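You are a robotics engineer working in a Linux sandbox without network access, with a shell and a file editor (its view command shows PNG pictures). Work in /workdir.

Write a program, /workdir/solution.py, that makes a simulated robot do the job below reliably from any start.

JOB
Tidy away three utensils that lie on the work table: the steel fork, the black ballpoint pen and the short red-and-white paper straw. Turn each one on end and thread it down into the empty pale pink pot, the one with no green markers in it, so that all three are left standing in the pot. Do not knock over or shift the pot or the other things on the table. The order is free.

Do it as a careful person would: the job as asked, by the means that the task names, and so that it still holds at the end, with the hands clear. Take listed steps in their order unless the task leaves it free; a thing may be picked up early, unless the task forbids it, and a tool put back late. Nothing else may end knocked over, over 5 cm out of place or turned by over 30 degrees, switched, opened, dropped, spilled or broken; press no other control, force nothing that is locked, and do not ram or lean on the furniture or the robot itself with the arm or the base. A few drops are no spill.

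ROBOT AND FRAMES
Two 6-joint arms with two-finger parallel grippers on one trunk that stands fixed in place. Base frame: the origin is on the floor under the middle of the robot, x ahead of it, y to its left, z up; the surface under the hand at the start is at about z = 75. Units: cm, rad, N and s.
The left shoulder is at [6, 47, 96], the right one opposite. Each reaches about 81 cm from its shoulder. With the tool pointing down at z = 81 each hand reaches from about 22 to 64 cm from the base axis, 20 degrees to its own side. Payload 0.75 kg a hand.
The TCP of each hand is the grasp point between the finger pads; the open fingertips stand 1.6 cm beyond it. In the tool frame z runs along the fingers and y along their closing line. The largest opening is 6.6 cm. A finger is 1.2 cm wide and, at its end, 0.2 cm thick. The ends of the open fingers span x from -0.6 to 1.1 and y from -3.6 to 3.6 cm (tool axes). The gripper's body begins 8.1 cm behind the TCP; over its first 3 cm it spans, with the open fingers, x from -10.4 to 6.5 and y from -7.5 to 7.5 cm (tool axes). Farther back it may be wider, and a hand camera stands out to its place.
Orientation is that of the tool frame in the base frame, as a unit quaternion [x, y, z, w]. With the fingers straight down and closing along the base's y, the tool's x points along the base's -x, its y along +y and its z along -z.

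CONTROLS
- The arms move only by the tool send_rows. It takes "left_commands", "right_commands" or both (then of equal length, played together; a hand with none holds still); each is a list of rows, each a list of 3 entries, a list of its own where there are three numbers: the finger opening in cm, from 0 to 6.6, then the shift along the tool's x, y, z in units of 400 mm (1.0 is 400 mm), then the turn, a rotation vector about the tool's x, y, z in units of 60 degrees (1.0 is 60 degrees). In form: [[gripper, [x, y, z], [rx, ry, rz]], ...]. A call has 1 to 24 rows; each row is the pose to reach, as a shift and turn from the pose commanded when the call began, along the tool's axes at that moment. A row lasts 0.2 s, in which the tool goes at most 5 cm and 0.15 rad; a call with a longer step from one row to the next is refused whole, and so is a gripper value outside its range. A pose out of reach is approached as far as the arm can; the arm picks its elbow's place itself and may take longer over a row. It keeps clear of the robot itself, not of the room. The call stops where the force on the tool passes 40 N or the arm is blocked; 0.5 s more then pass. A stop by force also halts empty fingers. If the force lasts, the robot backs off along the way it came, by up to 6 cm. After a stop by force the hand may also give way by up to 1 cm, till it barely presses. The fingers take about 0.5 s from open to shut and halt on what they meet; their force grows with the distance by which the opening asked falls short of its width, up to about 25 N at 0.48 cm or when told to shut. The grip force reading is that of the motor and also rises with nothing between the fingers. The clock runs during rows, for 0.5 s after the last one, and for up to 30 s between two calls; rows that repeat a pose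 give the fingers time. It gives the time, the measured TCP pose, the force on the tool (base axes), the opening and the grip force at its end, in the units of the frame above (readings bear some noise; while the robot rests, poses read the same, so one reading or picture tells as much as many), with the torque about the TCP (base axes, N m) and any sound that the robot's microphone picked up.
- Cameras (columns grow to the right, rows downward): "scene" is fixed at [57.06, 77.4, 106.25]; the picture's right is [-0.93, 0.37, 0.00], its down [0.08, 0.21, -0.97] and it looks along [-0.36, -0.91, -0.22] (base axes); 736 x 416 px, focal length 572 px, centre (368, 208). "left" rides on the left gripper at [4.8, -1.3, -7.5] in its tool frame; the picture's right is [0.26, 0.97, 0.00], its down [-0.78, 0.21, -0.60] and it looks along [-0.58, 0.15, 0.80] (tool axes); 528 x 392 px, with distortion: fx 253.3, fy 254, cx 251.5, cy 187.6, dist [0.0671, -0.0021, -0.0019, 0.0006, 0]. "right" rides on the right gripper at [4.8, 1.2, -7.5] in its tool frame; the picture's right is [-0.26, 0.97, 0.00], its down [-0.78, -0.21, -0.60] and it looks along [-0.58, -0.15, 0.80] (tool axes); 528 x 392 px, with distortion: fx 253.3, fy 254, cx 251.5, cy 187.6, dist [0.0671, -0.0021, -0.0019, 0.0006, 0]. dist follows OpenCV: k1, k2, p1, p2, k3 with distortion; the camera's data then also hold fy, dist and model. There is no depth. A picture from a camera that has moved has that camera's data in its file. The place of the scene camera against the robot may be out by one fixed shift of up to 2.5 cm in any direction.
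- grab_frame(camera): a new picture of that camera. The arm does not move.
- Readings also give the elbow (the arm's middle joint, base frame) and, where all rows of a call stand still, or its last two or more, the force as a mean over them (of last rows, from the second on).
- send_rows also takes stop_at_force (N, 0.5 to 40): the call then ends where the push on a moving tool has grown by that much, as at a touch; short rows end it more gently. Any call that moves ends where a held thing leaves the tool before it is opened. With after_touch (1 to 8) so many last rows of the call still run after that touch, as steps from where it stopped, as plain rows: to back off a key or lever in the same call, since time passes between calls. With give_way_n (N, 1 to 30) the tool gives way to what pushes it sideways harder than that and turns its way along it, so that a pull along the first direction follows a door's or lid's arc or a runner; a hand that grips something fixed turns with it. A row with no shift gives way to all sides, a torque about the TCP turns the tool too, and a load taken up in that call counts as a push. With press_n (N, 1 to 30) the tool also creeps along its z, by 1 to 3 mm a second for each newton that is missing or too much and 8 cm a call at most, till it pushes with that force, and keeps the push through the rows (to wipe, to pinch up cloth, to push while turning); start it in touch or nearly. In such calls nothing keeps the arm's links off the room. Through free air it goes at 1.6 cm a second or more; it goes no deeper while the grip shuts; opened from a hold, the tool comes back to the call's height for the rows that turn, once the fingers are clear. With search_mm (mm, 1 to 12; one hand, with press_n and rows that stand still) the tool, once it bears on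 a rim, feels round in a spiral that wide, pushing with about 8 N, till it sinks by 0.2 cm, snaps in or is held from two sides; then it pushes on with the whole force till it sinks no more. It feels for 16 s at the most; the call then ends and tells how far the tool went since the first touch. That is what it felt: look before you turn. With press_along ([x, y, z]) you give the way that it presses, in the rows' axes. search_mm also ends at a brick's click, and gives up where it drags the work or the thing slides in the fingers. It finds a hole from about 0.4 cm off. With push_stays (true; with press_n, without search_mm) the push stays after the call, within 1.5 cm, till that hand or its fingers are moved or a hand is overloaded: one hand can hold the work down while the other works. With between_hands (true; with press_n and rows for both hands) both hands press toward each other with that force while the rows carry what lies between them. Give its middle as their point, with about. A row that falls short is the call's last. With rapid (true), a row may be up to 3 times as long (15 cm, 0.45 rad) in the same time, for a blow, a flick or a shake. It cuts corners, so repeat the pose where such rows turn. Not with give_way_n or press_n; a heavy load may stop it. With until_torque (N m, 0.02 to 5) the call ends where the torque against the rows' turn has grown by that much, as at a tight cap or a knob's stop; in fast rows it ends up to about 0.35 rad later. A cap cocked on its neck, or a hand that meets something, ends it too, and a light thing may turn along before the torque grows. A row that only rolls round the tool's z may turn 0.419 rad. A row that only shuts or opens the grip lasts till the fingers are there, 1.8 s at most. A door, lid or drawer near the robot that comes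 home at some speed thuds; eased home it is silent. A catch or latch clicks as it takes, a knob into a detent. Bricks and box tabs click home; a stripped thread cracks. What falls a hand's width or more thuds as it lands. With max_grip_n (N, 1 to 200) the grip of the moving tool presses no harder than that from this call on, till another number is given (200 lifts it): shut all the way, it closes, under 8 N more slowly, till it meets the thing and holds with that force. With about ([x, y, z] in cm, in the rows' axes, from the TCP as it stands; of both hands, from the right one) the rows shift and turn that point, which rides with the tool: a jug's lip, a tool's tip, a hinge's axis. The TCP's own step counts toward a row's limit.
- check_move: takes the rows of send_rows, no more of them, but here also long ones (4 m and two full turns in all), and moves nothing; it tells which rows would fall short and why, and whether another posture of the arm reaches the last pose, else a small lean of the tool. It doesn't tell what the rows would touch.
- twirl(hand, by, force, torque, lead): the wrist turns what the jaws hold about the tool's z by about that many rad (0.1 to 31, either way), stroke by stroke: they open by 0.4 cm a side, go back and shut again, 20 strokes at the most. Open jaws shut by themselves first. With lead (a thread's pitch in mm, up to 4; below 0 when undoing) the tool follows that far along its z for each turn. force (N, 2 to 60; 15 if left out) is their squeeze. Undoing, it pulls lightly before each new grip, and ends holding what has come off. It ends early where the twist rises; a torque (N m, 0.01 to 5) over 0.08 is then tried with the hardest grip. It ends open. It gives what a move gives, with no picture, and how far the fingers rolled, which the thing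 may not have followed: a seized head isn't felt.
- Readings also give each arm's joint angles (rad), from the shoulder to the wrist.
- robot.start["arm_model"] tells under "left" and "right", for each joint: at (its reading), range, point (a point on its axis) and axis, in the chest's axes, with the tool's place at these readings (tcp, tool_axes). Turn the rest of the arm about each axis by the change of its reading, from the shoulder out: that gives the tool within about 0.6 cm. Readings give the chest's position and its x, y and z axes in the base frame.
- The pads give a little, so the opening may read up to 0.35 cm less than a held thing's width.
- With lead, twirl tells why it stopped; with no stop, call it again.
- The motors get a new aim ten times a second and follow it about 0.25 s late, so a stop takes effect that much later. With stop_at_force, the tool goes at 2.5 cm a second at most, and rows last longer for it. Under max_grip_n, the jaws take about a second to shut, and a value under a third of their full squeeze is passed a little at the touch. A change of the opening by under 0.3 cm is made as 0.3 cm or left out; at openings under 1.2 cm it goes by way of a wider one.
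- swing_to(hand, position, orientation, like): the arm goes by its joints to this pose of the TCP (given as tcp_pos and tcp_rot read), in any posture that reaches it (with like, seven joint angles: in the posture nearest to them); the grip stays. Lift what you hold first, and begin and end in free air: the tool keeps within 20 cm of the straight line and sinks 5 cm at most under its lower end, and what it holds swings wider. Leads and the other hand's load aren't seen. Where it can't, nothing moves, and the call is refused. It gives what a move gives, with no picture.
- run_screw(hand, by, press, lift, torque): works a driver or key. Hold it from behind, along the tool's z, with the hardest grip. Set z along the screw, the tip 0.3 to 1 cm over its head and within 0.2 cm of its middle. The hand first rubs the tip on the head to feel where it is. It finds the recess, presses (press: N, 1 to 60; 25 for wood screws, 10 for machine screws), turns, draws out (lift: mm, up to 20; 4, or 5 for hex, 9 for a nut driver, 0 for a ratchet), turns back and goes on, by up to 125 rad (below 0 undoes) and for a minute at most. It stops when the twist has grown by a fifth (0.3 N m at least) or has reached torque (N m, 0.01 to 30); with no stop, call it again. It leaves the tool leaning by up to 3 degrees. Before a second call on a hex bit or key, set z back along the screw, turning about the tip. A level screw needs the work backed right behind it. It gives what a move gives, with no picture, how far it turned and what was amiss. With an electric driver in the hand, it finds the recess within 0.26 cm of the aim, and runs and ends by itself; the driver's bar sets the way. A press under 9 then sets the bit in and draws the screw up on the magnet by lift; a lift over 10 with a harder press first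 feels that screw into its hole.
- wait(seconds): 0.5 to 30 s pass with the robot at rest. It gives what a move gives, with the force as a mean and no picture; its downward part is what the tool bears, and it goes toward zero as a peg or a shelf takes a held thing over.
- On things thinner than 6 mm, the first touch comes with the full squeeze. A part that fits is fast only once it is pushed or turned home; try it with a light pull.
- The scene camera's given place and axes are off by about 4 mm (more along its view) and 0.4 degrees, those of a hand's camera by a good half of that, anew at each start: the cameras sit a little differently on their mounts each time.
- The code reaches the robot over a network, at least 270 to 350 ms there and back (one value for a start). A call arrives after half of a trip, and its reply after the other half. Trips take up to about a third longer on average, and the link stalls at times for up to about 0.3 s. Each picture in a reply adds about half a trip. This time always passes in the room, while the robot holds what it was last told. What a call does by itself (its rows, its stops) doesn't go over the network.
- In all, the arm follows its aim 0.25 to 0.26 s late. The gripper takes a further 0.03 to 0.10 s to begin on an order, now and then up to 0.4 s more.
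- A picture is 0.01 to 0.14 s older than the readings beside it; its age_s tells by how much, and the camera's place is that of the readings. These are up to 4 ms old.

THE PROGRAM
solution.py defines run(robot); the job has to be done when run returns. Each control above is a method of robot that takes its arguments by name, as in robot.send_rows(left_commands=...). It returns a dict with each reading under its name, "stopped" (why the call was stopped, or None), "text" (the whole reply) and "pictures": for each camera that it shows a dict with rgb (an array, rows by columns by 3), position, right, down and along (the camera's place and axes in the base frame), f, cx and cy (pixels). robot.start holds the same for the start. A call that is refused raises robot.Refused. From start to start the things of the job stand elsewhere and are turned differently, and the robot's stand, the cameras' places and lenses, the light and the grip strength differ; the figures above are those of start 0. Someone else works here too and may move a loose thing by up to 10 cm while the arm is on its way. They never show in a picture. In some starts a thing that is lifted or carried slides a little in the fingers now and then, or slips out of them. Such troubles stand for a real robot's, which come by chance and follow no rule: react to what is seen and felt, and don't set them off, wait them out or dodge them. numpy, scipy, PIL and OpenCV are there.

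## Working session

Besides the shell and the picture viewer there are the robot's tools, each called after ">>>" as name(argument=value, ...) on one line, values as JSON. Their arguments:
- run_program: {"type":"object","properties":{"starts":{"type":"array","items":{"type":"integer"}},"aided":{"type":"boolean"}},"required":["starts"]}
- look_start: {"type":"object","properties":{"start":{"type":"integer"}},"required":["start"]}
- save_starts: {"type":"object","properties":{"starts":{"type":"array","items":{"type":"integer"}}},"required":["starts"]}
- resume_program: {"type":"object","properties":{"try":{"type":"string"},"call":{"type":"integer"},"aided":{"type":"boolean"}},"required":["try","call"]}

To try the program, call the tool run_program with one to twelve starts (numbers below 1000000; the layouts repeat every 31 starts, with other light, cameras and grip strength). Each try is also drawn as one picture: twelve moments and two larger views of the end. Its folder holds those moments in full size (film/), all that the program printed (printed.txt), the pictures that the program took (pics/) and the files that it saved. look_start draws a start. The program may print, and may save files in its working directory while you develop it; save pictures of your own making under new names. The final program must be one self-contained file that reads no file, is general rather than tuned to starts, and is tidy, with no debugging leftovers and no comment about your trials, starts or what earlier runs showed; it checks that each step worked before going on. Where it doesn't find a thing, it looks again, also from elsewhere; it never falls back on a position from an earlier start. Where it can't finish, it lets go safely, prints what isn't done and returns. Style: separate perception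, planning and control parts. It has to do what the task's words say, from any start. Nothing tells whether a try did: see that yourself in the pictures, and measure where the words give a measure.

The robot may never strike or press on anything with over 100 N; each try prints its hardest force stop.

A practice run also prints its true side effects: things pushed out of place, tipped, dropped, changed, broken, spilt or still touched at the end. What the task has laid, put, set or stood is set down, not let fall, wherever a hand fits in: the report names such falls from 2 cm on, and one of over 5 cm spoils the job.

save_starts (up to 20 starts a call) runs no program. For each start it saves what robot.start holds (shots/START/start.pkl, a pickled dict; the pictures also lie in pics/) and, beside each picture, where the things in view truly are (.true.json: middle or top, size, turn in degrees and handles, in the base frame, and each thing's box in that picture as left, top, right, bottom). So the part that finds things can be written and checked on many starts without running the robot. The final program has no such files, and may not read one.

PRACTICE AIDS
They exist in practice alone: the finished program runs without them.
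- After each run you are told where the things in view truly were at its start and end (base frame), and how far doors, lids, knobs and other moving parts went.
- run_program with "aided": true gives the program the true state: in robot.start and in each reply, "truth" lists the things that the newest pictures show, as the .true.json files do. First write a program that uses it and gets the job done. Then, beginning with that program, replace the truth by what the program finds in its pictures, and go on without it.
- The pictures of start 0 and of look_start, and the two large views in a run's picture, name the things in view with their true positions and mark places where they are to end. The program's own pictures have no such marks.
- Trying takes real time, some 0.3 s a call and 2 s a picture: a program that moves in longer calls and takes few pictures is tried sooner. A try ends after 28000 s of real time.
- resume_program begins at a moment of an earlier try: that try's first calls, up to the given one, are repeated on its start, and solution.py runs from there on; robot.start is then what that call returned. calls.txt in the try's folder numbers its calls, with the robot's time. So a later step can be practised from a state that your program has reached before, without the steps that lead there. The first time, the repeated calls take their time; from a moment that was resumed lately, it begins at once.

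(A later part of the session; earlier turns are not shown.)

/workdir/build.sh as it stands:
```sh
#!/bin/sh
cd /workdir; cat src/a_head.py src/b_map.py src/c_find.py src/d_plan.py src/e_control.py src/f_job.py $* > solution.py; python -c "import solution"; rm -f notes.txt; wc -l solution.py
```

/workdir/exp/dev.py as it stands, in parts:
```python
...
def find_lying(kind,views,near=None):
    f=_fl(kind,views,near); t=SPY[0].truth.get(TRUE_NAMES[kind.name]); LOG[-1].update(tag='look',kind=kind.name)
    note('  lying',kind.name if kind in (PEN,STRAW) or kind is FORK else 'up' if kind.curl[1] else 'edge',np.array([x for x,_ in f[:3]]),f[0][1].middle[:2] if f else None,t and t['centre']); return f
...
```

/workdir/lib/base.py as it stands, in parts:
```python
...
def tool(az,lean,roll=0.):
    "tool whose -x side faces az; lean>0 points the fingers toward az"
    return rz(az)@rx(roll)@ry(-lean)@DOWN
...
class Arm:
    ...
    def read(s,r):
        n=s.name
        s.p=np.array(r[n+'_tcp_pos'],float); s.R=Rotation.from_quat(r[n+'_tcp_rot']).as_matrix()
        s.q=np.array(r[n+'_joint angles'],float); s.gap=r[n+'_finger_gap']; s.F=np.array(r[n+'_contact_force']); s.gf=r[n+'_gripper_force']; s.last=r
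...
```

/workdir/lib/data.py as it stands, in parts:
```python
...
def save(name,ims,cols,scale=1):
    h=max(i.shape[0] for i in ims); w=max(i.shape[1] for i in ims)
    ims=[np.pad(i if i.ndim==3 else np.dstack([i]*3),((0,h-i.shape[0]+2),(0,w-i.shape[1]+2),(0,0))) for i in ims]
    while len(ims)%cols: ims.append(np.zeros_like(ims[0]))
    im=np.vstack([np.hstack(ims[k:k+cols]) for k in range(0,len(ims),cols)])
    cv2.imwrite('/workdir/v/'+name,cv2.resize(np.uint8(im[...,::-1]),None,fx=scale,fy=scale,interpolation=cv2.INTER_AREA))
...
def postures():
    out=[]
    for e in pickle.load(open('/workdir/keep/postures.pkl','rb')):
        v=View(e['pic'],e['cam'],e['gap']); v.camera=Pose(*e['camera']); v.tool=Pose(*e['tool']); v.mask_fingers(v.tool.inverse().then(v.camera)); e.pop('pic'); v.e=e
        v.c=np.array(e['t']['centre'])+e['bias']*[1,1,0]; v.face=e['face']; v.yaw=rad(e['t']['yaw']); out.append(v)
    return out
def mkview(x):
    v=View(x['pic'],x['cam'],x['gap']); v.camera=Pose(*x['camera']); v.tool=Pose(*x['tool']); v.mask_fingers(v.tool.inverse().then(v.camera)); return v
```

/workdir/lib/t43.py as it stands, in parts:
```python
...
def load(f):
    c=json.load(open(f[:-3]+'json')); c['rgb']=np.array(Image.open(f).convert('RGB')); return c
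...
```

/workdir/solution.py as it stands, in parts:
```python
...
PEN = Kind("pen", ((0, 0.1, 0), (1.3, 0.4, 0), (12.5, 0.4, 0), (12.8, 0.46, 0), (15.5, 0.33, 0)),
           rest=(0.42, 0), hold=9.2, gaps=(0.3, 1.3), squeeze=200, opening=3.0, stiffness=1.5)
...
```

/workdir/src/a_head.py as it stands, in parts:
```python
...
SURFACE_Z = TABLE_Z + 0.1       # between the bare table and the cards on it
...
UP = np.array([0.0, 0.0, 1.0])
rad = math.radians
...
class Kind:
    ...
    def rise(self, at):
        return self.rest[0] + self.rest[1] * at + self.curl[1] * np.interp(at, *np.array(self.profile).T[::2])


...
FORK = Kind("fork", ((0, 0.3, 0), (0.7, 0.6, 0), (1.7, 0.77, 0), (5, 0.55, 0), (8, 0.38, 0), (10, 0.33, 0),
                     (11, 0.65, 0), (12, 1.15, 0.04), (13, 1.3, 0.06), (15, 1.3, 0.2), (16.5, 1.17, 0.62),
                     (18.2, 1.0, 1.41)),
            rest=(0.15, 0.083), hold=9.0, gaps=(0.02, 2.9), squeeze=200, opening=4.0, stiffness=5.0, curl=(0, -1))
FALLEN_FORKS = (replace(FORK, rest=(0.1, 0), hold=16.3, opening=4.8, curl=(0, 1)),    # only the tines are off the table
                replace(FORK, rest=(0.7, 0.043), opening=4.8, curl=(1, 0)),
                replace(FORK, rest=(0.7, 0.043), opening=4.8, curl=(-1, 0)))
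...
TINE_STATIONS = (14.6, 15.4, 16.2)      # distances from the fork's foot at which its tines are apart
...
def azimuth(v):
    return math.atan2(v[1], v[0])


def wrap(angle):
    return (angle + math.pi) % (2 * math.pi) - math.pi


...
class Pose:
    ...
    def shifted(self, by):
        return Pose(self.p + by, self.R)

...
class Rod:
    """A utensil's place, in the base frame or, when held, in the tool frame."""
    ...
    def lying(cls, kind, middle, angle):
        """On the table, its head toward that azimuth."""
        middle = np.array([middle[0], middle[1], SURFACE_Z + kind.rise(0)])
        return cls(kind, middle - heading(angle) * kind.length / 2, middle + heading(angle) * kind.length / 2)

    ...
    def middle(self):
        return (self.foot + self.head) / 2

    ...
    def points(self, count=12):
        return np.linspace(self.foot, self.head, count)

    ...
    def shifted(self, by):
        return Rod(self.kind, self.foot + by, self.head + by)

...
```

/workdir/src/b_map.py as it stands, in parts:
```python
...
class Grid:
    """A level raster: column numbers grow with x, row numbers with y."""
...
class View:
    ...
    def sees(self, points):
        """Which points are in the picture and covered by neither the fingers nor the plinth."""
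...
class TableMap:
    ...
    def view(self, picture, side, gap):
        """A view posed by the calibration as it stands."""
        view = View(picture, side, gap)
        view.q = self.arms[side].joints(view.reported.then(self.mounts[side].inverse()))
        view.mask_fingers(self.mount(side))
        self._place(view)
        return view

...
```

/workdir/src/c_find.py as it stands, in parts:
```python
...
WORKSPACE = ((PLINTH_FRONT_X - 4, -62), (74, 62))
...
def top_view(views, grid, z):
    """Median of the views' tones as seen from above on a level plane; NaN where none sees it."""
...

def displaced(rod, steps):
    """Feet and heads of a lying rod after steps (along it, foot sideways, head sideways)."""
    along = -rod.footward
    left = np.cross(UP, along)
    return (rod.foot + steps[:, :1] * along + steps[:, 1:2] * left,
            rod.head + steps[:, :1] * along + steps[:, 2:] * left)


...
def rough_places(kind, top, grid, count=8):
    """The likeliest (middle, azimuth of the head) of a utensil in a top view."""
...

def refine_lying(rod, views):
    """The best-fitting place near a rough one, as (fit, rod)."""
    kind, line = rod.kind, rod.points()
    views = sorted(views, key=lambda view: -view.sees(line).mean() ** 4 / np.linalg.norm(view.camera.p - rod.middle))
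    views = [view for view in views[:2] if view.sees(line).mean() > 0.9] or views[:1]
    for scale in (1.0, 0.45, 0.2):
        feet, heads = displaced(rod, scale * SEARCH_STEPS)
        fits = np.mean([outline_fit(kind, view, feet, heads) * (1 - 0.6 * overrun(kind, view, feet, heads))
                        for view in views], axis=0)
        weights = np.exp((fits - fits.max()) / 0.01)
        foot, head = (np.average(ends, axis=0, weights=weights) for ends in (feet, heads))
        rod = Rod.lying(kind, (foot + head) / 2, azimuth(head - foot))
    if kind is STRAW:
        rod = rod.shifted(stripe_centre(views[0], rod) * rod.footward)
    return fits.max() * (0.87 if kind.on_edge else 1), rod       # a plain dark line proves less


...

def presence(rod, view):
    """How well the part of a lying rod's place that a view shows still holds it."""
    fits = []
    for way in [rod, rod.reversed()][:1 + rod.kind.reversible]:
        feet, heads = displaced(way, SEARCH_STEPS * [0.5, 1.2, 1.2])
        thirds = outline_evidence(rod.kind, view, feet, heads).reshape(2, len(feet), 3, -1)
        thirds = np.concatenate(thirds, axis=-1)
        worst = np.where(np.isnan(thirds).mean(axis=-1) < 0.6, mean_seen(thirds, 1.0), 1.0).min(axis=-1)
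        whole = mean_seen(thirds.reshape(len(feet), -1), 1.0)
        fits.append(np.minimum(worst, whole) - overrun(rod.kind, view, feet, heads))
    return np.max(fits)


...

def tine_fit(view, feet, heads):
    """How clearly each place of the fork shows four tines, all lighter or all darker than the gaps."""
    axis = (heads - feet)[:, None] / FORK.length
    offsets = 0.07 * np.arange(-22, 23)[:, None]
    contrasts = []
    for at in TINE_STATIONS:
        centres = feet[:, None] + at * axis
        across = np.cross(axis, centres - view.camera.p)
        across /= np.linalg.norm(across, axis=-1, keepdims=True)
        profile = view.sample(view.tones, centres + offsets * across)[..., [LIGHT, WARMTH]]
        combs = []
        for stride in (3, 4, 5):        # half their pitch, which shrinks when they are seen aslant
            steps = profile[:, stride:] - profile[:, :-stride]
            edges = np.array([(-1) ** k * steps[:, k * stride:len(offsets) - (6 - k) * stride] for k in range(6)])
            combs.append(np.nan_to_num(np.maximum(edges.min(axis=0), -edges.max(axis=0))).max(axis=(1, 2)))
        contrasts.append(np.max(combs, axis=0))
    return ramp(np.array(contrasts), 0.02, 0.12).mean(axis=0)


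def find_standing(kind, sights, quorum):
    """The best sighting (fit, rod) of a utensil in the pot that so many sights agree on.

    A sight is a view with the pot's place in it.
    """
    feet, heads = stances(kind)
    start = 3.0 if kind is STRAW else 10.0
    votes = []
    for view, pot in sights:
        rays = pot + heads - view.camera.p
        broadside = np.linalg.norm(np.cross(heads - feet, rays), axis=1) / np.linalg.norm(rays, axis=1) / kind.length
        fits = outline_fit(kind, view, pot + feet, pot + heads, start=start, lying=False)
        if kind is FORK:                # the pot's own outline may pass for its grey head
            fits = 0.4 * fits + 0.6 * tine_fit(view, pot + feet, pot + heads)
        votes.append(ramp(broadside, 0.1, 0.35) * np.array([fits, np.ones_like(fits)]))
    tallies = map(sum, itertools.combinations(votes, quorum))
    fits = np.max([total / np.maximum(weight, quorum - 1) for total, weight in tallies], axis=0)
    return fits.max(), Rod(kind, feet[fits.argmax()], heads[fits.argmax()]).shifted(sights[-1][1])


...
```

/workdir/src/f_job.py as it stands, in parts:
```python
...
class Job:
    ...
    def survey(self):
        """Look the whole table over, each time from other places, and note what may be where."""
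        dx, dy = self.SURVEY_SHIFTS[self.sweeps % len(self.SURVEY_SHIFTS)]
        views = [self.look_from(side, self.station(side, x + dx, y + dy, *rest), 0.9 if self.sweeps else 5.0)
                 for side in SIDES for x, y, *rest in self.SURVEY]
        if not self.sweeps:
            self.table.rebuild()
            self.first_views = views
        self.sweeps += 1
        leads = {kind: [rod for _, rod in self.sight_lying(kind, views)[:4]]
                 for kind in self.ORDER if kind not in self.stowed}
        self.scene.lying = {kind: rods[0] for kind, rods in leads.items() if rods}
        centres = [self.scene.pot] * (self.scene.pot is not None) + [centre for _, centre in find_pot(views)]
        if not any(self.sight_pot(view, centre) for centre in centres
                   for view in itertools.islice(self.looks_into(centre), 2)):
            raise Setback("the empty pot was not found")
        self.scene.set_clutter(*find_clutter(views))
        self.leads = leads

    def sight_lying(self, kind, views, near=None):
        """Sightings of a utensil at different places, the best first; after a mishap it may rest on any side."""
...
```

```bash
cd /workdir && python lib/summ.py 044 | cut -c1-1500; sed -n '/forced drop/,$p' runs/044_start133/notes.txt | head -24 | cut -c1-200; grep -n -B12 -A6 "force on the tool" runs/044_start142/notes.txt | cut -c1-200 | head -50
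```

```text
== 044_start30 layout 30 | All three stand in the pot.
   Ls0.79 Lp1. Lf0.79 P1. P1. Ls1.03 
    39 grasp straw right lean 30 cant 0 skew 0 cost 11.1 p1.10 z-0.11 g0.66 t0/-1(-0.3) t56/55(-0.6) P0.9 ins44 t75/74(-0.5) P0.97 P0.97 Ss1.13 Lp0.99 
    72 grasp pen left lean 30 cant 0 skew 0 cost 11.3 p0.96 z0.15 g0.66 t1/0(-0.7) t55/55(-0.2) P0.96 ins44 t74/74(-0.1) P0.97 P0.99 Ss1.24 Sp1.00 Lf0.84 
   103 grasp fork right lean 35 cant 0 skew 0 cost 7.0 p0.77 z-0.39 g0.75 t1/5(+0.0) t60/65(-0.2) P0.93 ins40 t75/80(-0.2) P0.94 P0.92 Sp1.00 Ss1.03 Sf0.88
== 044_start133 layout 9 | fork: forced drop / fork: it was not found where a hand can take it / fork: it was not found where a hand can take it / fork: it was not found where a hand can take it / fork: it seems to have been moved / fork: it was not found where a hand can take it / fork: it was not found where a hand can take it / fork: it was not found where a hand can take it / fork: it was not found where a hand can take it / fork: it was not found where a hand can take it / Not seen standing in the pot: fork.
   Ls0.71 Lp0.88 Lf0.77 P1. P0.98 Ls0.94 
    40 grasp straw left lean 35 cant 0 skew 0 cost 4.2 p0.84 z0.22 g0.65 t3/-1(-0.6) t61/60(-0.1) P0.86 ins39 t75/74(+0.1) P0.98 P0.96 Ss0.92 Lp0.99 
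    71 grasp pen left lean 35 cant 0 skew 0 cost 1.5 p0.82 z-0.23 g0.67 t1/0(-0.3) t60/60(+0.0) P0.97 ins45 t79/80(+0.1) P0.93 P0.92 Ss0.77 Sp0.86 Lf0.87 
   103 grasp fork right lean 30 cant 0 skew 0 cost 8.1 p0.86 z-0.39 g0.78 t0/5(+0.2) <<122 STOPPED forced drop [0.65 7.41 4.84]>> t31/46(-13.6) P0.82 P0.9 Ss1.04 Sp0.66 P0.85 Ss1.04 Sp0.83 Sf0.38 P0.87 Ss1.09 Sp0.85 Sf0.38 Sb0.04 Lf0.74 Lu0.71 Le0.58 Le0.62 Lf0.49 Lu0.47 Le0.55 Le0.54 Lf0.76 Lu0.75 Le0.64 Le0.56 Lf0.5 Lu0.48 Le0.61 Le0.64 P0.83 P0.88 Ss1.09 Sp0.73 P0.85 Ss1.09 Sp0.73 Sf0.34 P0.86 Ss1.09 Sp0.93 Sf0.35 Lf0.5 Lu0.52 Le0.61 Le0.64 P0.53 P0.82 P0.83 P0.89 Ss1.08 Sp0.70 P0.86 Ss1.08 Sp0.72 Sf0.35 P0.86 Ss1.10 Sp0.90 Sf0.35 Lf0.44 Lu0.5 Le0.67 Le0.64 P0.92 P0.82 P0.83 P0.9 Ss1.08 Sp0.68 P0.86 Ss1.08 Sp0.78 Sf0.35 P0.86 Ss1.10 Sp0.91 Sf0.35 Lf0.38 Lu0.53 Le0.59 Le0.59 P0.9 P0.83 Lf0.48 Lu0.49 Le0.55 Le0.58 Lf0.72 Lu0.69 Le0.69 Le0.7 Lf0.44 Lu0.45 Le0.59 Le0.61 Lf0.74 Lu0.73 Le0.74 Le0.73 Lf0.7 Lu0.69 Le0.63 Le0.64 Lf0.5 Lu0.49 Le0.59 Le0.66 Lf0.7 Lu0.55 Le0.72 Le0.72 Lf0.7 Lu0.65 Le0.59 Le0.66 Lf0.64 Lu0.56 Le0.68 Le0.7 Lf0.7 Lu0.66 Le0.57 Le0.65 
   311 grasp fork left lean -30 cant 0 skew 0 cost 15.2 p0.38 Lf0.52 Lu0.51 Le0.65 Le0.69 Lf0.74 Lu0.7 Le0.7 Le0.69 Lf0.49 Lu0.47 Le0.52 Le0.53 Lf0.74 Lu0.75 Le0.64 Le0.67 P0.83 P0.9 Ss1.11 Sp0.63 P0.86 Ss1.11 Sp0.71 Sf0.35 P0.88 Ss1.11 Sp0.89 Sf0.35 Lf0.51 Lu0.49 Le0.61 Le0.63 P0.51 P0.84 P0.82 P0.91 Ss1.05 Sp0.67 P0.86 Ss1.05 Sp0.78 Sf0.34 P0.86 Ss1.06 Sp0.86 Sf0.34 Lf0.45 Lu0.5 Le0.65 Le0.64 P0.92 P0.84 P0.83 P0.89 Ss1.06 Sp0.66 P0.88 Ss1.06 Sp0.74 Sf0.35 P0.87 Ss1.08 Sp0.89 Sf0.35 Lf0.51 Lu0.52 Le0.56 Le0.6 P0.9 P0.83 Lf0.48 Lu0.45 Le0.58 Le0.57 Lf0.47 Lu0.47 Le0.61 Le0.59 Lf0.73 Lu0.69 Le0.61 Le0.6 Lf0.5 Lu0.51 Le0.6 Le0.55 Lf0.71 Lu0.64 Le0.71 Le0.72 Lf0.68 Lu0.7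 Le0.6 Le0.68 Lf0.44 Lu0.47 Le0.59 Le0.6 Lf0.77 Lu0.74 Le0.66 Le0.66 P0.83 P0.88 Ss1.09 Sp0.63 P0.86 Ss1.09 Sp0.70 Sf0.38 P0.86 Ss1.10 Sp0.91 Sf0.38 Lf0.51 Lu0.52 Le0.62 Le0.64 P0.52 P0.82 Lf0.51 Lu0.5 Le0.61 Le0.59 Lf0.74 Lu0.74 Le0.67 Le0.65 Lf0.52 Lu0.52 Le0.49 Le0.5 Lf0.75 Lu0.58 Le0.66 Le0.67 Lf0.51 Lu0.44 Le0.58 Le0.6 Lf0.7 Lu0.69 Le0.6 Le0.6 Lf0.47 Lu0.48 Le0.58 Le0.59 Lf0.73 Lu0.74 Le0.7 Le0.7 P0.83 P0.89 Ss1.09 Sp0.65 P0.86 Ss1.09 Sp0.80 Sf0.35 P0.87 Ss1.09 Sp0.86 Sf0.35
== 044_start136 layout 12 | fork: forced drop / All three stand in the pot.
   Ls0.96 Lp0.99 Lf0.78 P1. P1. Ls1.08 
    40 grasp straw left lean 30 cant 0 skew -0 cost 4.3 p0.82 z0.4 g0.67 t3/-2(-0.9) t56/55(-0.3) P1. ins44 t76/74(-0.1) P0.97 P0.96 Ss0.90 Lp0.99 
    69 grasp pen left lean 35 cant 0 skew -0 cost 0.7 p1.00 z0.18 g0.67 t0/1(-0.6) t60/60(+0.0) P0.98 ins45 t80/80(+0.1) P0.97 P0.94 Ss0.79 Sp0.94 Lf0.88 
    97 grasp fork right lean 40 cant 0 skew 0 cost 6.9 p0.82 z0.1 <<111 MOVED record card [54.8, -8.6, 75.1] [54.8, -8.3, 75.1]>> g0.78 t1/4(-0.6) <<114 STOPPED forced drop [10.25 1. 4.36]>> t176/37(-14.3) P0.96 P0.95 Ss1.01 Sp0.92 P0.92 Ss1.01 Sp0.92 Sf0.15 P0.93 Ss1.01 Sp0.93 Sf0.18 Sb0.07 Lf0.5 Lu0.4 Le0.61 Le0.63 Lf0.74 Lu0.8 Le0.7 Le0.71 
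   133 grasp fork (0, 1) right lean 25 cant 0 skew 0 cost 8.0 p0.72 z-0.14 g2.44 t176/2(-1.1) t126/52(-0.6) P0.92 ins53 t98/80(+0.0) P0.95 P0.91 Ss0.97 Sp0.90 Sf0.40 P0.96 Ss0.98 Sp0.99 Sf0.48
== 044_start139 layout 15 | fork: forced drop / All three stand in the pot.
   Ls0.96 Lp0.84 Lf0.79 P0.98 P1. Ls1.11 
    40 grasp straw left lean 30 cant 0 skew 0 cost 5.6 p1.16 z-0.01 << 53 MOVED instruction card [58.8, 16.2, 75.2] [59.6, 15.5, 75.2]>> << 53 MOVED used glove [54.3, 29.7, 76.4] [55.0, 29.1, 76.4]>> g0.69 t0/-0(-0.3) t56/55(-0.1) P1. ins44 t75/74(+0.0) P1. P0.93 Ss1.09 Lp0.95 
    70 grasp pen left lean 35 cant 0 skew 0 cost 3.8 p0.99 z-0.15 g0.67 t1/1(-0.3) t60/60(-0.4) P0.98 ins45 t80/80(-0.3) P0.95 P0.9 Ss0.98 Sp0.99 Lf0.92 
   101 grasp fork left lean 40 cant 0 skew -0 cost 4.3 p0.80 z-0.02 <<115 MOVED record card [54.8, 1.4, 75.1] [54.8, 0.7, 75.0]>> g0.73 t2/5(-0.2) <<119 STOPPED forced drop [ -4.99 -11.62 7.05]>> t0/66(-15.9) P0.94 P0.91 Ss1.17 Sp0.98 P0.89 Ss1.17 Sp0.98 Sf0.15 Sb0.09 Lf0.85 Lu0.78 Le0.68 Le0.75 Lf0.93 Lu0.91 Le0.63 Le0.59 
   139 grasp fork left lean 35 cant 0 skew 0 cost 9.3 p0.82 z-0.22 g0.74 t0/5(+0.0) t60/64(-0.1) P0.93 ins40 t75/80(-0.1) P0.93 P0.88 Ss0.94 Sp0.43 Sf0.88
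== 044_start142 layout 18 | fork: the right arm was stopped: stopped in row 3 (right hand): the force on the tool passed its limit at 40 N (the readings are from after the stop); the commanded pose is now the measured one / backing off: the right arm was stopped: stopped in row 4 (right hand): the force on the tool passed its limit at 40 N (the readings are from after the stop); the commanded pose is now the measured one / fork: it was not found where a hand can take it / fork: forced drop / All three stand in the pot.
   Ls0.56 Lp0.98 Lf0.56 P0.95 P0.96 Ls0.88 
    40 grasp straw left lean 35 cant 0 skew 0 cost 4.4 p0.85 z-0.06 z-0.06 g0.65 t5/-1(-0.4) t62/60(-0.2) P0.92 ins39 t76/74(-0.2) P0.96 P0.91 Ss0.80 Lp0.83 
    85 grasp pen left lean 40 cant 0 skew 0 cost 0.9 p0.93 z-0.23 g0.67 t0/-0(-0.4) t66/64(-0.2) P0.97 ins40 t81/80(-0.1) P0.91 P0.89 Ss0.75 Sp1.00 Lf0.62 Lf0.7 Lf0.48 Lf0.57 <<127 send_rows STOPPED stopped in row 3 (right hand): the force on the tool passed its limit at 40 N (the readings are from after the stop); the commanded pose is now the measured one>> <<128 send_rows STOPPED stopped in row 4 (right hand): the force on the tool passed its limit at 40 N (the readings are from after the stop); the commanded pose is now the measured one>> Lf0.54 Lf0.58 Lf0.57 Lf0.58 Lf0.53 Lf0.61 Lf0.59 Lf0.6 P0.91 P0.93 Sp1.00 Ss1.05 P0.84 Sp1.00 Ss1.05 Sf0.09 P0.9 Sp1.00 Ss1.05 Sf0.19 Lf0.56 P0.7 P0.88 Lf0.84 
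   196 grasp fork right lean 40 cant 0 skew -0 cost 11.7 p0.78 z-0.17 <<212 MOVED record card [54.8, -8.6, 75.1] [54.8, -8.3, 75.1]>> g0.78 t1/4(-0.3) t65/69(-0.1) P0.93 ins35 <<218 STOPPED forced drop [-1.21 0.15 -0.14]>> t121/80(-8.7) P0.9 P0.89 Sp1.00 Ss1.01 P0.78 Sp1.00 Ss1.01 Sf0.79 Sb0.05
== 044_start146 layout 22 | fork: forced drop / All three stand in the pot.
   Ls0.94 Lp0.99 Lf0.63 P0.89 P0.99 Ls1.03 
    40 grasp straw left lean 30 cant 0 skew 0 cost 4.1 p1.04 z0.07 g0.64 t1/-0(-0.5) t58/55(-1.2) P0.83 ins44 t78/74(-1.0) P0.98 P0.93 Ss1.12 Lp1. 
    69 grasp pen left lean 30 cant 0 skew -0 cost 2.2 p0.90 z-0.2 g0.67 t1/-0(-0.4) t56/55(+0.0) P0.95 ins44 t75/74(+0.1) P0.98 P0.92 Ss0.57 Sp0.81 Lf0.85 
   102 grasp fork right lean 30 cant 0 skew -0 cost 10.8 p0.69 z-0.15 g0.78 t15/5(-2.7) t36/60(+1.7) P0.99 ins45 <<124 STOPPED forced drop [-1.47 1.15 4.33]>> t47/80(-12.5) P0.93 P0.91 Sp0.90 Ss1.12 P0.88 Sp0.89 Ss1.12 Sf0.84 Sb0.14
122 STOPPED forced drop [0.65 7.41 4.84]
124    carry gap 1.97 true-pred(tool) [-7.5   0.7  14.23] tilt 31 pred 46 foot z 75.0 pred 88.6
130   pot [0.82 0.43 0.36] [29.32  3.36] [28.7, 3.3, 79.4]
132   pot [0.9  0.44 0.43] [29.4   3.35] [28.7, 3.3, 79.4]
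132   standing straw 1.04 [30.31  2.82 80.17] ([29.7, 2.8, 80.4], -170.0, 99, [75.7, 85.1])
132   standing pen 0.66 [31.35  4.24 82.5 ] ([30.2, 3.9, 82.2], 21.0, 86, [75.7, 88.8])
134   pot [0.85 0.47 0.4 ] [29.34  3.35] [28.7, 3.3, 79.4]
134   standing straw 1.04 [30.24  2.82 80.17] ([29.7, 2.8, 80.4], -170.0, 99, [75.7, 85.1])
134   standing pen 0.83 [30.87  4.28 82.17] ([30.2, 3.9, 82.2], 21.0, 86, [75.7, 88.8])
134   standing fork 0.38 [29.75  6.35 84.43] ([34.0, 11.3, 80.2], 50.0, 30, [75.0, 85.3])
137   pot [0.87] [29.38  3.38] [28.7, 3.3, 79.4]
137   standing straw 1.09 [30.28  2.93 80.17] ([29.7, 2.8, 80.4], -170.0, 99, [75.7, 85.1])
137   standing pen 0.85 [31.16  4.01 82.27] ([30.2, 3.9, 82.2], 21.0, 86, [75.7, 88.8])
137   standing fork 0.38 [29.78  6.37 84.43] ([34.0, 11.3, 80.2], 50.0, 30, [75.0, 85.3])
137   standing bridge 0.04 [27.06  3.79 84.7 ] ([34.0, 11.3, 80.2], 50.0, 30, [75.0, 85.3])
140   lying fork [0.74 0.61 0.51] [34.68 10.74] [34.0, 11.3, 80.2]
140   lying up [0.71 0.6  0.47] [33.73  9.63] [34.0, 11.3, 80.2]
140   lying edge [0.58 0.52 0.49] [34.74 10.58] [34.0, 11.3, 80.2]
140   lying edge [0.62 0.57 0.44] [34.63 10.67] [34.0, 11.3, 80.2]
142   lying fork [0.49 0.48 0.46] [46.79 24.08] [34.0, 11.3, 80.2]
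142   lying up [0.47 0.46 0.44] [29.81 10.28] [34.0, 11.3, 80.2]
142   lying edge [0.55 0.49 0.46] [32.59  5.67] [34.0, 11.3, 80.2]
142   lying edge [0.54 0.5  0.48] [33.43  6.22] [34.0, 11.3, 80.2]
145   lying fork [0.76 0.6  0.58] [34.31  9.85] [34.0, 11.3, 80.2]
26-108    carry gap 0.65 true-pred(tool) [ 0.48 -0.14  0.11] tilt 66 pred 64 foot z 87.6 pred 87.8
27-108   pot [0.97] [30.16 11.35] [30.6, 11.5, 79.4]
28-108   insert turn -15 lean 40
29-111    carry gap 0.65 true-pred(tool) [ 0.36 -0.03  0.28] tilt 81 pred 80 foot z 76.6 pred 76.7
30-115   pot [0.91] [30.21 11.3 ] [30.6, 11.5, 79.4]
31-117   pot [0.89 0.42 0.37] [30.24 11.3 ] [30.6, 11.5, 79.4]
32-117   standing straw 0.75 [31.64 11.43 80.39] ([32.0, 11.7, 80.5], -165.0, 67, [75.7, 85.4])
33-117   standing pen 1.00 [32.16 10.6  82.38] ([32.2, 10.9, 82.3], 174.0, 55, [75.7, 88.9])
34-119   lying fork [0.62 0.53 0.47] [70.94  5.73] [45.1, -13.5, 75.8]
35-121   lying fork [0.7  0.53 0.51] [72.43 -1.85] [45.1, -13.5, 75.8]
36-124   lying fork [0.48 0.47 0.47] [72.63 -7.94] [45.1, -13.5, 75.8]
37-126   lying fork [0.57 0.56 0.49] [72.59 -7.03] [45.1, -13.5, 75.8]
38:127 send_rows STOPPED stopped in row 3 (right hand): the force on the tool passed its limit at 40 N (the readings are from after the stop); the commanded pose is now the measured one
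39:128 send_rows STOPPED stopped in row 4 (right hand): the force on the tool passed its limit at 40 N (the readings are from after the stop); the commanded pose is now the measured one
40-133   lying fork [0.54 0.48 0.46] [73.15 54.53] [45.1, -13.5, 75.8]
41-135   lying fork [0.58 0.48 0.4 ] [73.18 50.72] [45.1, -13.5, 75.8]
42-137   lying fork [0.57 0.57 0.51] [73.47 50.1 ] [45.1, -13.5, 75.8]
43-139   lying fork [0.58 0.51 0.45] [73.47 51.33] [45.1, -13.5, 75.8]
44-141   lying fork [0.53 0.48 0.45] [73.2  49.61] [45.1, -13.5, 75.8]
45-143   lying fork [0.61 0.59 0.59] [73.42 51.26] [45.1, -13.5, 75.8]
```

View /workdir/runs/044_start133/film.png

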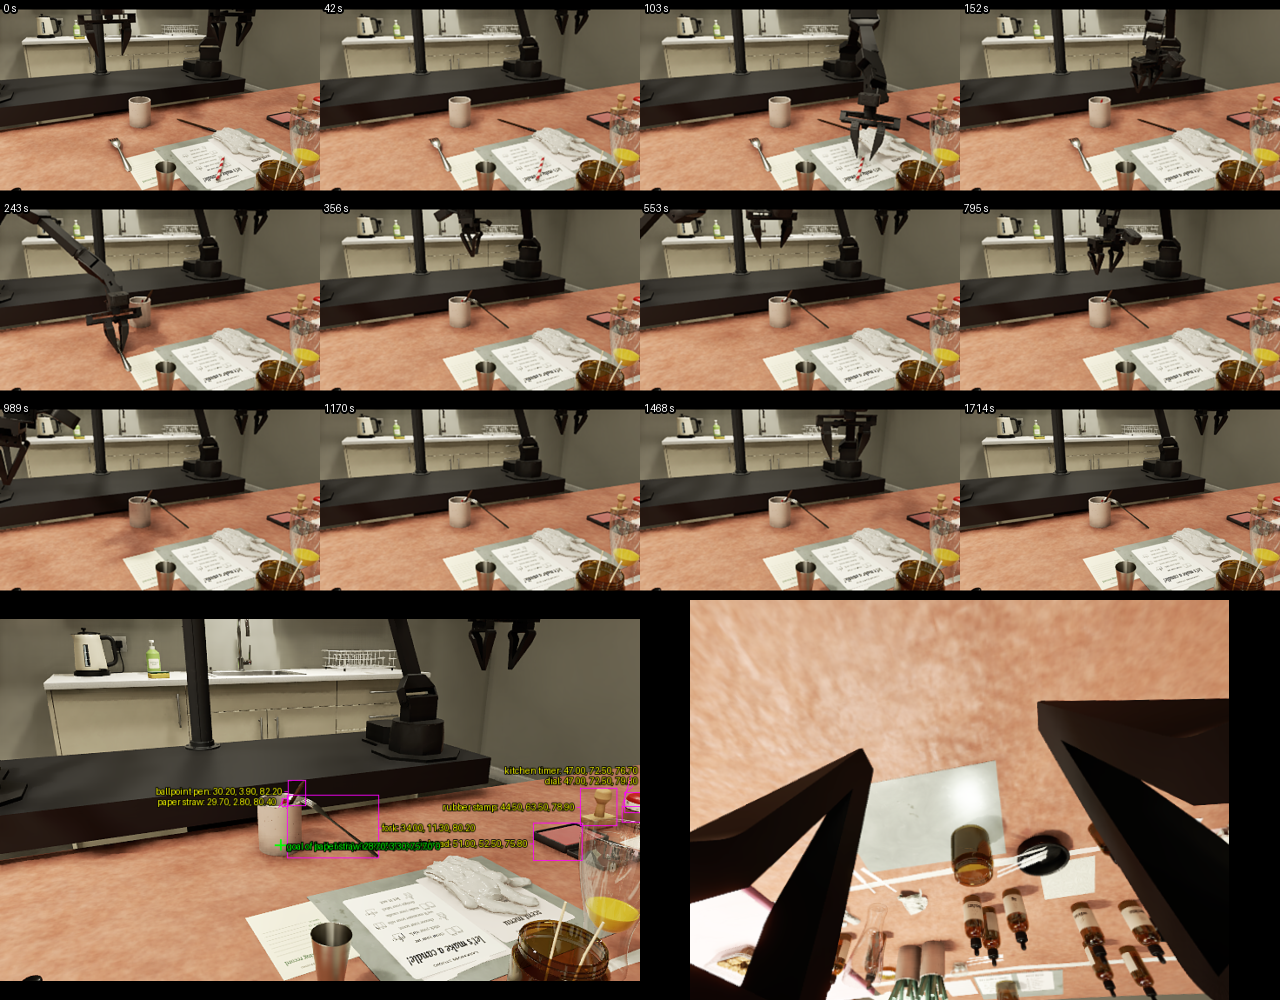

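```bash
cd /workdir && head -8 runs/044_start142/notes.txt | cut -c1-200; cat > lib/t54.py <<'E'
import sys
sys.path.insert(0,'/workdir/lib'); from data import *
V=load('/workdir/runs/044_start142'); F=V[:14]
for f,r in find_lying(FORK,F): print('%.2f'%f,r.middle[:2],round(math.degrees(azimuth(-r.footward))))
t=Rod.lying(FORK,(45.1,-13.5),math.pi); print('true',refine_lying(t,F)[0],[round(refine_lying(t,[v])[0],2) for v in F if v.sees(t.points()).mean()>.9])
grid=Grid(*WORKSPACE,0.2); top=top_view(F,grid,SURFACE_Z+FORK.rise(9.1))
print([(m.round().tolist(),round(math.degrees(a))) for m,a in rough_places(FORK,top,grid,30)])
ims=[cv2.resize(v.rgb,(396,294)) for v in V if v.e['n'] in (119,121,124,126,133)]
for v in V:
    if v.e['n'] in (119,121,124,126,133): print(v.e['n'],v.side,v.tool.p,v.tool.R[:,2])
ims+=[cv2.resize(v.rgb,(396,294)) for v in F if v.sees(t.points()).mean()>.9][:3]
save('a.png',ims,4)
E
python lib/t54.py
```

```text
 35   lying straw [0.56 0.56] [58.77  4.04] [59.2, 4.2, 75.6]
 35   lying pen [0.98 0.97 0.54] [37.04 16.7 ] [37.6, 16.5, 75.4]
 35   lying fork [0.56 0.55 0.51] [72.47  8.39] [45.1, -13.5, 75.8]
 35   pot [0.95 0.53 0.49] [30.13 11.29] [30.6, 11.5, 79.4]
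 38   pot [0.96] [30.15 11.31] [30.6, 11.5, 79.4]
 40   lying straw [0.88 0.88] [58.91  4.  ] [59.2, 4.2, 75.6]
 40 grasp straw  left lean 35 cant 0 skew 0 cost 4.4
 45   presence 0.85
0.59 [72.74  7.76] -95
0.55 [ 44.46 -13.4 ] -180
0.49 [72.9  53.07] -91
0.49 [72.91 51.15] 93
0.40 [73.19 25.04] -91
0.39 [72.75 17.09] -94
0.36 [72.99 29.24] 91
true 0.545152109443062 [np.float64(0.52), np.float64(0.61)]
[([72.0, 8.0], 267), ([45.0, -14.0], 180), ([73.0, 31.0], 87), ([73.0, 26.0], 273), ([72.0, 18.0], 267), ([73.0, 52.0], 273), ([72.0, 53.0], 93), ([71.0, -41.0], 252), ([72.0, -2.0], 96), ([73.0, 60.0], 90), ([70.0, -59.0], 336), ([65.0, -57.0], 150), ([71.0, -46.0], 102), ([52.0, 42.0], 3), ([49.0, 53.0], 3), ([36.0, 18.0], 258), ([44.0, 52.0], 84), ([72.0, 20.0], 99), ([71.0, -51.0], 282), ([68.0, -43.0], 291), ([70.0, -52.0], 96), ([45.0, 42.0], 180), ([45.0, -13.0], 354), ([70.0, 4.0], 108), ([67.0, -40.0], 216), ([70.0, -43.0], 69), ([49.0, 53.0], 168), ([70.0, -39.0], 33), ([66.0, -57.0], 327), ([39.0, -12.0], 171)]
119 left [61.84 12.5  88.53] [ 0.32 -0.19 -0.93]
121 left [60.64 10.29 88.56] [ 0.32 -0.2  -0.93]
124 right [60.53 -7.74 85.79] [ 0.43  0.29 -0.86]
126 right [ 61.99 -11.7   88.15] [ 0.32  0.19 -0.93]
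133 left [64.68 56.53 90.42] [ 0.08 -0.08 -0.99]
```

View /workdir/v/a.png

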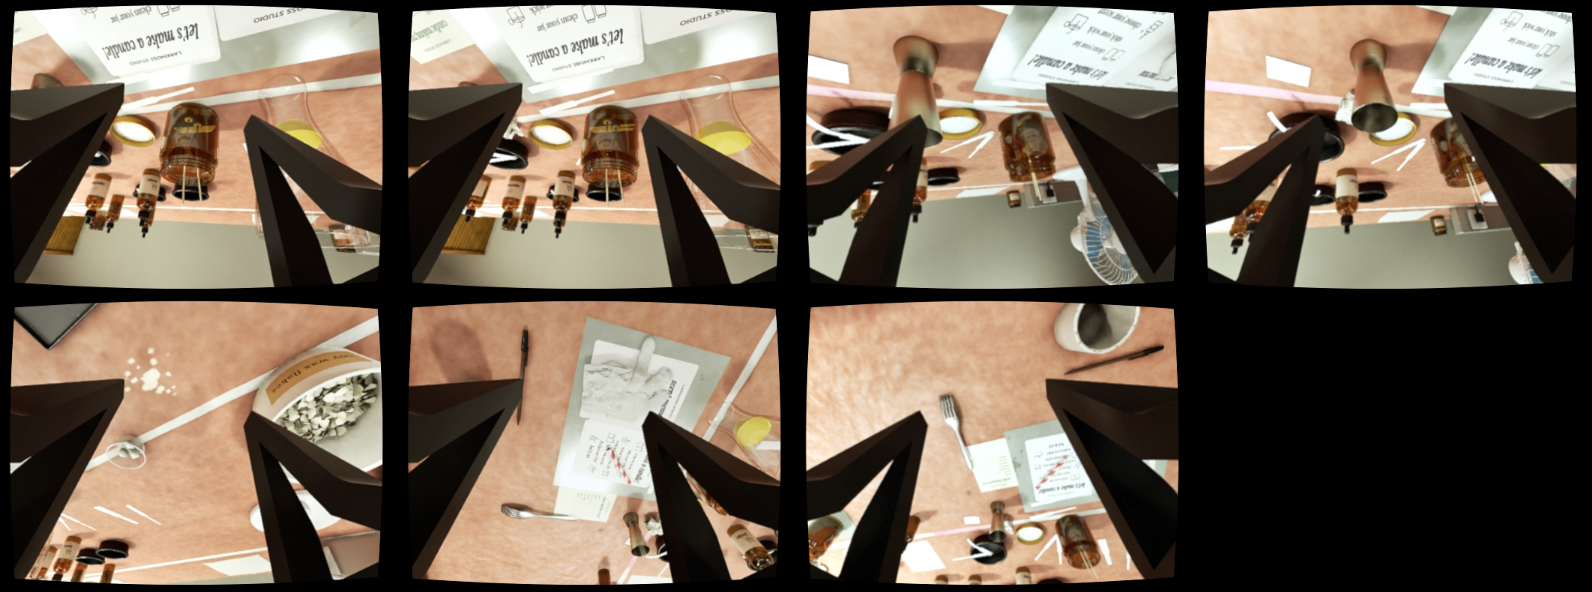

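```bash
cd /workdir && cat > lib/t55.py <<'E'
import sys
sys.path.insert(0,'/workdir/lib'); from data import *
runs=[r[:-8] for r in sorted(glob.glob('/workdir/runs/*/log.pkl')) if r.split('/')[-2][:3] in ('014','015','018','026','027','028','034','035','044')][int(sys.argv[1])::2]
out=[]
for run in runs:
    log=[e for e in pickle.load(open(run+'/log.pkl','rb')) if 'camera' in e][:14]
    F=[mkview(e) for e in log]; t=log[-1]['truth']['fork']; rows=[]
    for f,r in find_lying(FORK,F):
        line=r.points(); views=sorted(F,key=lambda view:-view.sees(line).mean()**4/np.linalg.norm(view.camera.p-r.middle))[:3]
        up=r.shifted((FORK.rise(15.4)-FORK.rise(0))*UP)
        tf=[float(tine_fit(v,up.foot[None],up.head[None])[0]) for v in views]
        ok=np.hypot(*(r.middle-t['centre'])[:2])<2.5 and abs(wrap(azimuth(r.footward)-rad(t['yaw'])))<.4
        rows.append((float(f),tf,ok,r.middle[:2],np.hypot(*(r.middle-t['centre'])[:2])))
    out.append((run[-12:],rows))
pickle.dump(out,open('/tmp/sv%s.pkl'%sys.argv[1],'wb'))
E
(OMP_NUM_THREADS=1 python lib/t55.py 0 & OMP_NUM_THREADS=1 python lib/t55.py 1; wait)
python - <<'E'
import pickle,numpy as np
np.set_printoptions(precision=2,suppress=True,linewidth=200)
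O=[x for k in (0,1) for x in pickle.load(open('/tmp/sv%d.pkl'%k,'rb'))]
print(len(O))
for name,sc in (('plain',lambda r:r[0]),('tines2',lambda r:r[0]+0.25*max(r[1][:2])),('tinesmean',lambda r:r[0]+0.25*np.mean(r[1][:2]))):
    M=[]
    for run,rows in O:
        T=[sc(r) for r in rows if r[2]]; N=[sc(r) for r in rows if r[4]>6]
        M.append((max(T,default=0)-max(N,default=.35),run))
    print(name,[(round(m,2),r[-8:]) for m,r in sorted(M)[:8]])
print('true tines',np.sort([max(r[1][:2]) for _,rows in O for r in rows if r[2]])[:20])
print('false tines',np.sort([max(r[1][:2]) for _,rows in O for r in rows if r[4]>6])[-20:],sum(r[4]>6 for _,rows in O for r in rows))
E
```

```text
79
plain [(-0.04, 'start142'), (0.06, '_start84'), (0.06, '_start88'), (0.06, '_start74'), (0.07, 'start117'), (0.09, '4_start4'), (0.09, 'start118'), (0.1, 'start119')]
tines2 [(0.18, 'start142'), (0.31, '_start84'), (0.31, '_start88'), (0.31, '_start74'), (0.32, 'start117'), (0.34, '4_start4'), (0.34, 'start118'), (0.35, 'start119')]
tinesmean [(np.float64(0.07), 'start142'), (np.float64(0.19), 'start117'), (np.float64(0.23), '_start88'), (np.float64(0.25), 'start124'), (np.float64(0.25), '_start86'), (np.float64(0.25), 'start132'), (np.float64(0.26), '_start70'), (np.float64(0.27), 'start116')]
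true tines [0.89 0.93 1.   1.   1.   1.   1.   1.   1.   1.   1.   1.   1.   1.   1.   1.   1.   1.   1.   1.  ]
false tines [0. 0. 0. 0. 0. 0. 0. 0. 0. 0. 0. 0. 0. 0. 0. 0. 0. 0. 0. 0.] 340
```

```bash
cd /workdir && cat > lib/t56.py <<'E'
import sys
sys.path.insert(0,'/workdir/lib'); from data import *
def tn(r,v):
    up=r.shifted((r.kind.rise(15.4)-r.kind.rise(0))*UP); P=np.array([up.foot-at*up.footward for at in TINE_STATIONS])
    return float(tine_fit(v,up.foot[None],up.head[None])[0]),float(v.sees(P).mean())
res=[]
if sys.argv[1]=='0':
  for run in [r[:-8] for r in sorted(glob.glob('/workdir/runs/*/log.pkl')) if r.split('/')[-2][:3] >='014']:
    for e in pickle.load(open(run+'/log.pkl','rb'))[15:]:
        t=e['truth'].get('fork')
        if e.get('tag')!='look' or e.get('kind')!='fork' or not t or e['when']['fork']<e['n'] or t['centre'][2]>77 or not e.get('search'): continue
        tilt=t.get('tilt'); kind=FORK if tilt<10 else FALLEN_FORKS[0] if tilt>165 else None
        if kind is None or np.hypot(*(np.array(e['tool'][0])-t['centre'])[:2])>17: continue
        v=mkview(e); f,r=refine_lying(Rod.lying(kind,t['centre'],rad(t['yaw'])+math.pi),[v]); f,r=refine_lying(r,[v])
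        if f>0.55: res.append((*tn(r,v),round(float(f),2),tilt,run[-12:],e['n']))
else:
  for v in postures():
    t=v.e['t']; tilt=t.get('tilt'); kind=FORK if tilt<10 else FALLEN_FORKS[0] if tilt>165 else None
    if kind is None: continue
    f,r=refine_lying(Rod.lying(kind,v.c,v.yaw+math.pi),[v])
    if f>0.55: res.append((*tn(r,v),round(float(f),2),tilt))
print(len(res),sum(r[3]>165 for r in res),[(round(r[0],2),round(r[1],2),*r[2:]) for r in sorted(res)[:12]])
E
(OMP_NUM_THREADS=1 python lib/t56.py 0 & OMP_NUM_THREADS=1 python lib/t56.py 1; wait)
```

```text
243 153 [(0.0, 0.0, 0.57, 0), (0.0, 0.0, 0.6, 0), (0.0, 0.0, 0.62, 0), (0.0, 0.0, 0.64, 0), (0.0, 0.0, 0.65, 0), (0.0, 0.0, 0.65, 175), (0.0, 0.0, 0.67, 0), (0.0, 0.0, 0.67, 0), (0.0, 0.0, 0.67, 175), (0.0, 0.0, 0.68, 0), (0.0, 0.0, 0.68, 175), (0.0, 0.0, 0.7, 0)]Traceback (most recent call last):
  File "/workdir/lib/t56.py", line 14, in <module>
    v=mkview(e); f,r=refine_lying(Rod.lying(kind,t['centre'],rad(t['yaw'])+math.pi),[v]); f,r=refine_lying(r,[v])
  File "/workdir/lib/data.py", line 57, in mkview
    v=View(x['pic'],x['cam'],x['gap']); v.camera=Pose(*x['camera']); v.tool=Pose(*x['tool']); v.mask_fingers(v.tool.inverse().then(v.camera)); return v
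           ~^^^^^^^
KeyError: 'pic'
```

```bash
cd /workdir && sed -i "s/if e.get('tag')!='look' or/if 'pic' not in e or e.get('tag')!='look' or/; s/^print(len(res).*/print(len(res),sum(r[3]>165 for r in res),'hidden',sum(r[1]<1 for r in res),[(round(r[0],2),*r[2:]) for r in sorted(res) if r[1]==1][:14])/" lib/t56.py; (OMP_NUM_THREADS=1 python lib/t56.py 0 & OMP_NUM_THREADS=1 python lib/t56.py 1; wait)
```

```text
243 153 hidden 59 [(0.0, 0.95, 0), (0.33, 0.95, 175), (0.53, 0.8, 175), (0.54, 0.77, 175), (0.59, 0.82, 175), (0.67, 0.67, 0), (0.67, 0.83, 175), (0.67, 0.91, 175), (0.67, 0.95, 175), (0.67, 0.98, 175), (0.73, 0.81, 175), (0.8, 0.84, 175), (0.89, 0.86, 175), (0.91, 0.59, 175)]
315 119 hidden 38 [(0.0, 0.6, 174, '/023_start98', 229), (0.0, 0.88, 0, '026_start127', 134), (0.0, 0.95, 0, '/020_start81', 386), (0.33, 0.95, 175, '/020_start81', 168), (0.35, 0.9, 174, '/023_start98', 240), (0.37, 0.89, 174, '/023_start98', 231), (0.4, 0.87, 173, '/014_start68', 136), (0.53, 0.77, 175, '/020_start71', 125), (0.57, 0.82, 175, '/021_start67', 297), (0.67, 0.67, 0, '/021_start69', 472), (0.67, 0.82, 175, '/021_start68', 275), (0.67, 0.85, 0, '044_start139', 134), (0.67, 0.91, 175, '/020_start75', 340), (0.67, 0.95, 175, '/020_start81', 165)]
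```

```bash
cd /workdir && python - <<'E'
p='src/c_find.py'; s=open(p).read()
old=s[s.index('def refine_lying(rod, views):'):s.index('    for scale in (1.0, 0.45, 0.2):')]
new='''def best_views(rod, views):
    """The one or two views that show a place whole and from closest by."""
    line = rod.points()
    views = sorted(views, key=lambda view: -view.sees(line).mean() ** 4 / np.linalg.norm(view.camera.p - rod.middle))
    return [view for view in views[:2] if view.sees(line).mean() > 0.9] or views[:1]


def refine_lying(rod, views):
    """The best-fitting place near a rough one, as (fit, rod)."""
    kind, views = rod.kind, best_views(rod, views)
'''
s=s.replace(old,new)
tine=s[s.index('def tine_fit('):s.index('def find_standing(')]
s=s.replace(tine,'').replace('def displaced(rod, steps):',tine+'def displaced(rod, steps):')
s=s.replace('def presence(rod, view):','''def likeliest(sightings, views, count=4):
    """The lying rods that most deserve a close look; its tines tell the fork from a strip of tape or paper."""
    def promise(sighting):
        fit, rod = sighting
        if rod.kind != FORK:
            return fit
        raised = rod.shifted((rod.kind.rise(TINE_STATIONS[1]) - rod.kind.rise(0)) * UP)
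        tines = [tine_fit(view, raised.foot[None], raised.head[None]) for view in best_views(rod, views)]
        return fit + 0.25 * np.max(tines)

    return [rod for _, rod in sorted(sightings, key=promise, reverse=True)[:count]]


def presence(rod, view):''')
open(p,'w').write(s)
p='src/f_job.py'; s=open(p).read()
s=s.replace('''leads = {kind: [rod for _, rod in self.sight_lying(kind, views)[:4]]
''','''leads = {kind: likeliest(self.sight_lying(kind, views), views)
''')
open(p,'w').write(s)
E
./build.sh; awk 'length>120' solution.py; python -m pyflakes solution.py 2>&1 | head; diff keep/v5/c_find.py src/c_find.py | grep -c '^[<>]'
python - <<'E'
import sys
sys.path.insert(0,'/workdir/lib'); from data import *
F=load('/workdir/runs/044_start142')[:14]
print([r.middle[:2] for r in likeliest(find_lying(FORK,F),F)],[r.middle[:2] for r in likeliest(find_lying(PEN,F),F)], likeliest([],F))
E
mkdir -p keep/v6 && cp src/*.py keep/v6/; md5sum solution.py
```

```text
1834 solution.py
python3.13: No module named pyflakes
55
[array([ 44.46, -13.4 ]), array([72.74,  7.76]), array([72.9 , 53.07]), array([72.91, 51.15])] [array([37.22, 16.72]), array([37.22, 16.74]), array([37.26, 14.01]), array([37.3 , 13.47])] []
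cc77fd206a6deb381484486ff611f7ee  solution.py
```

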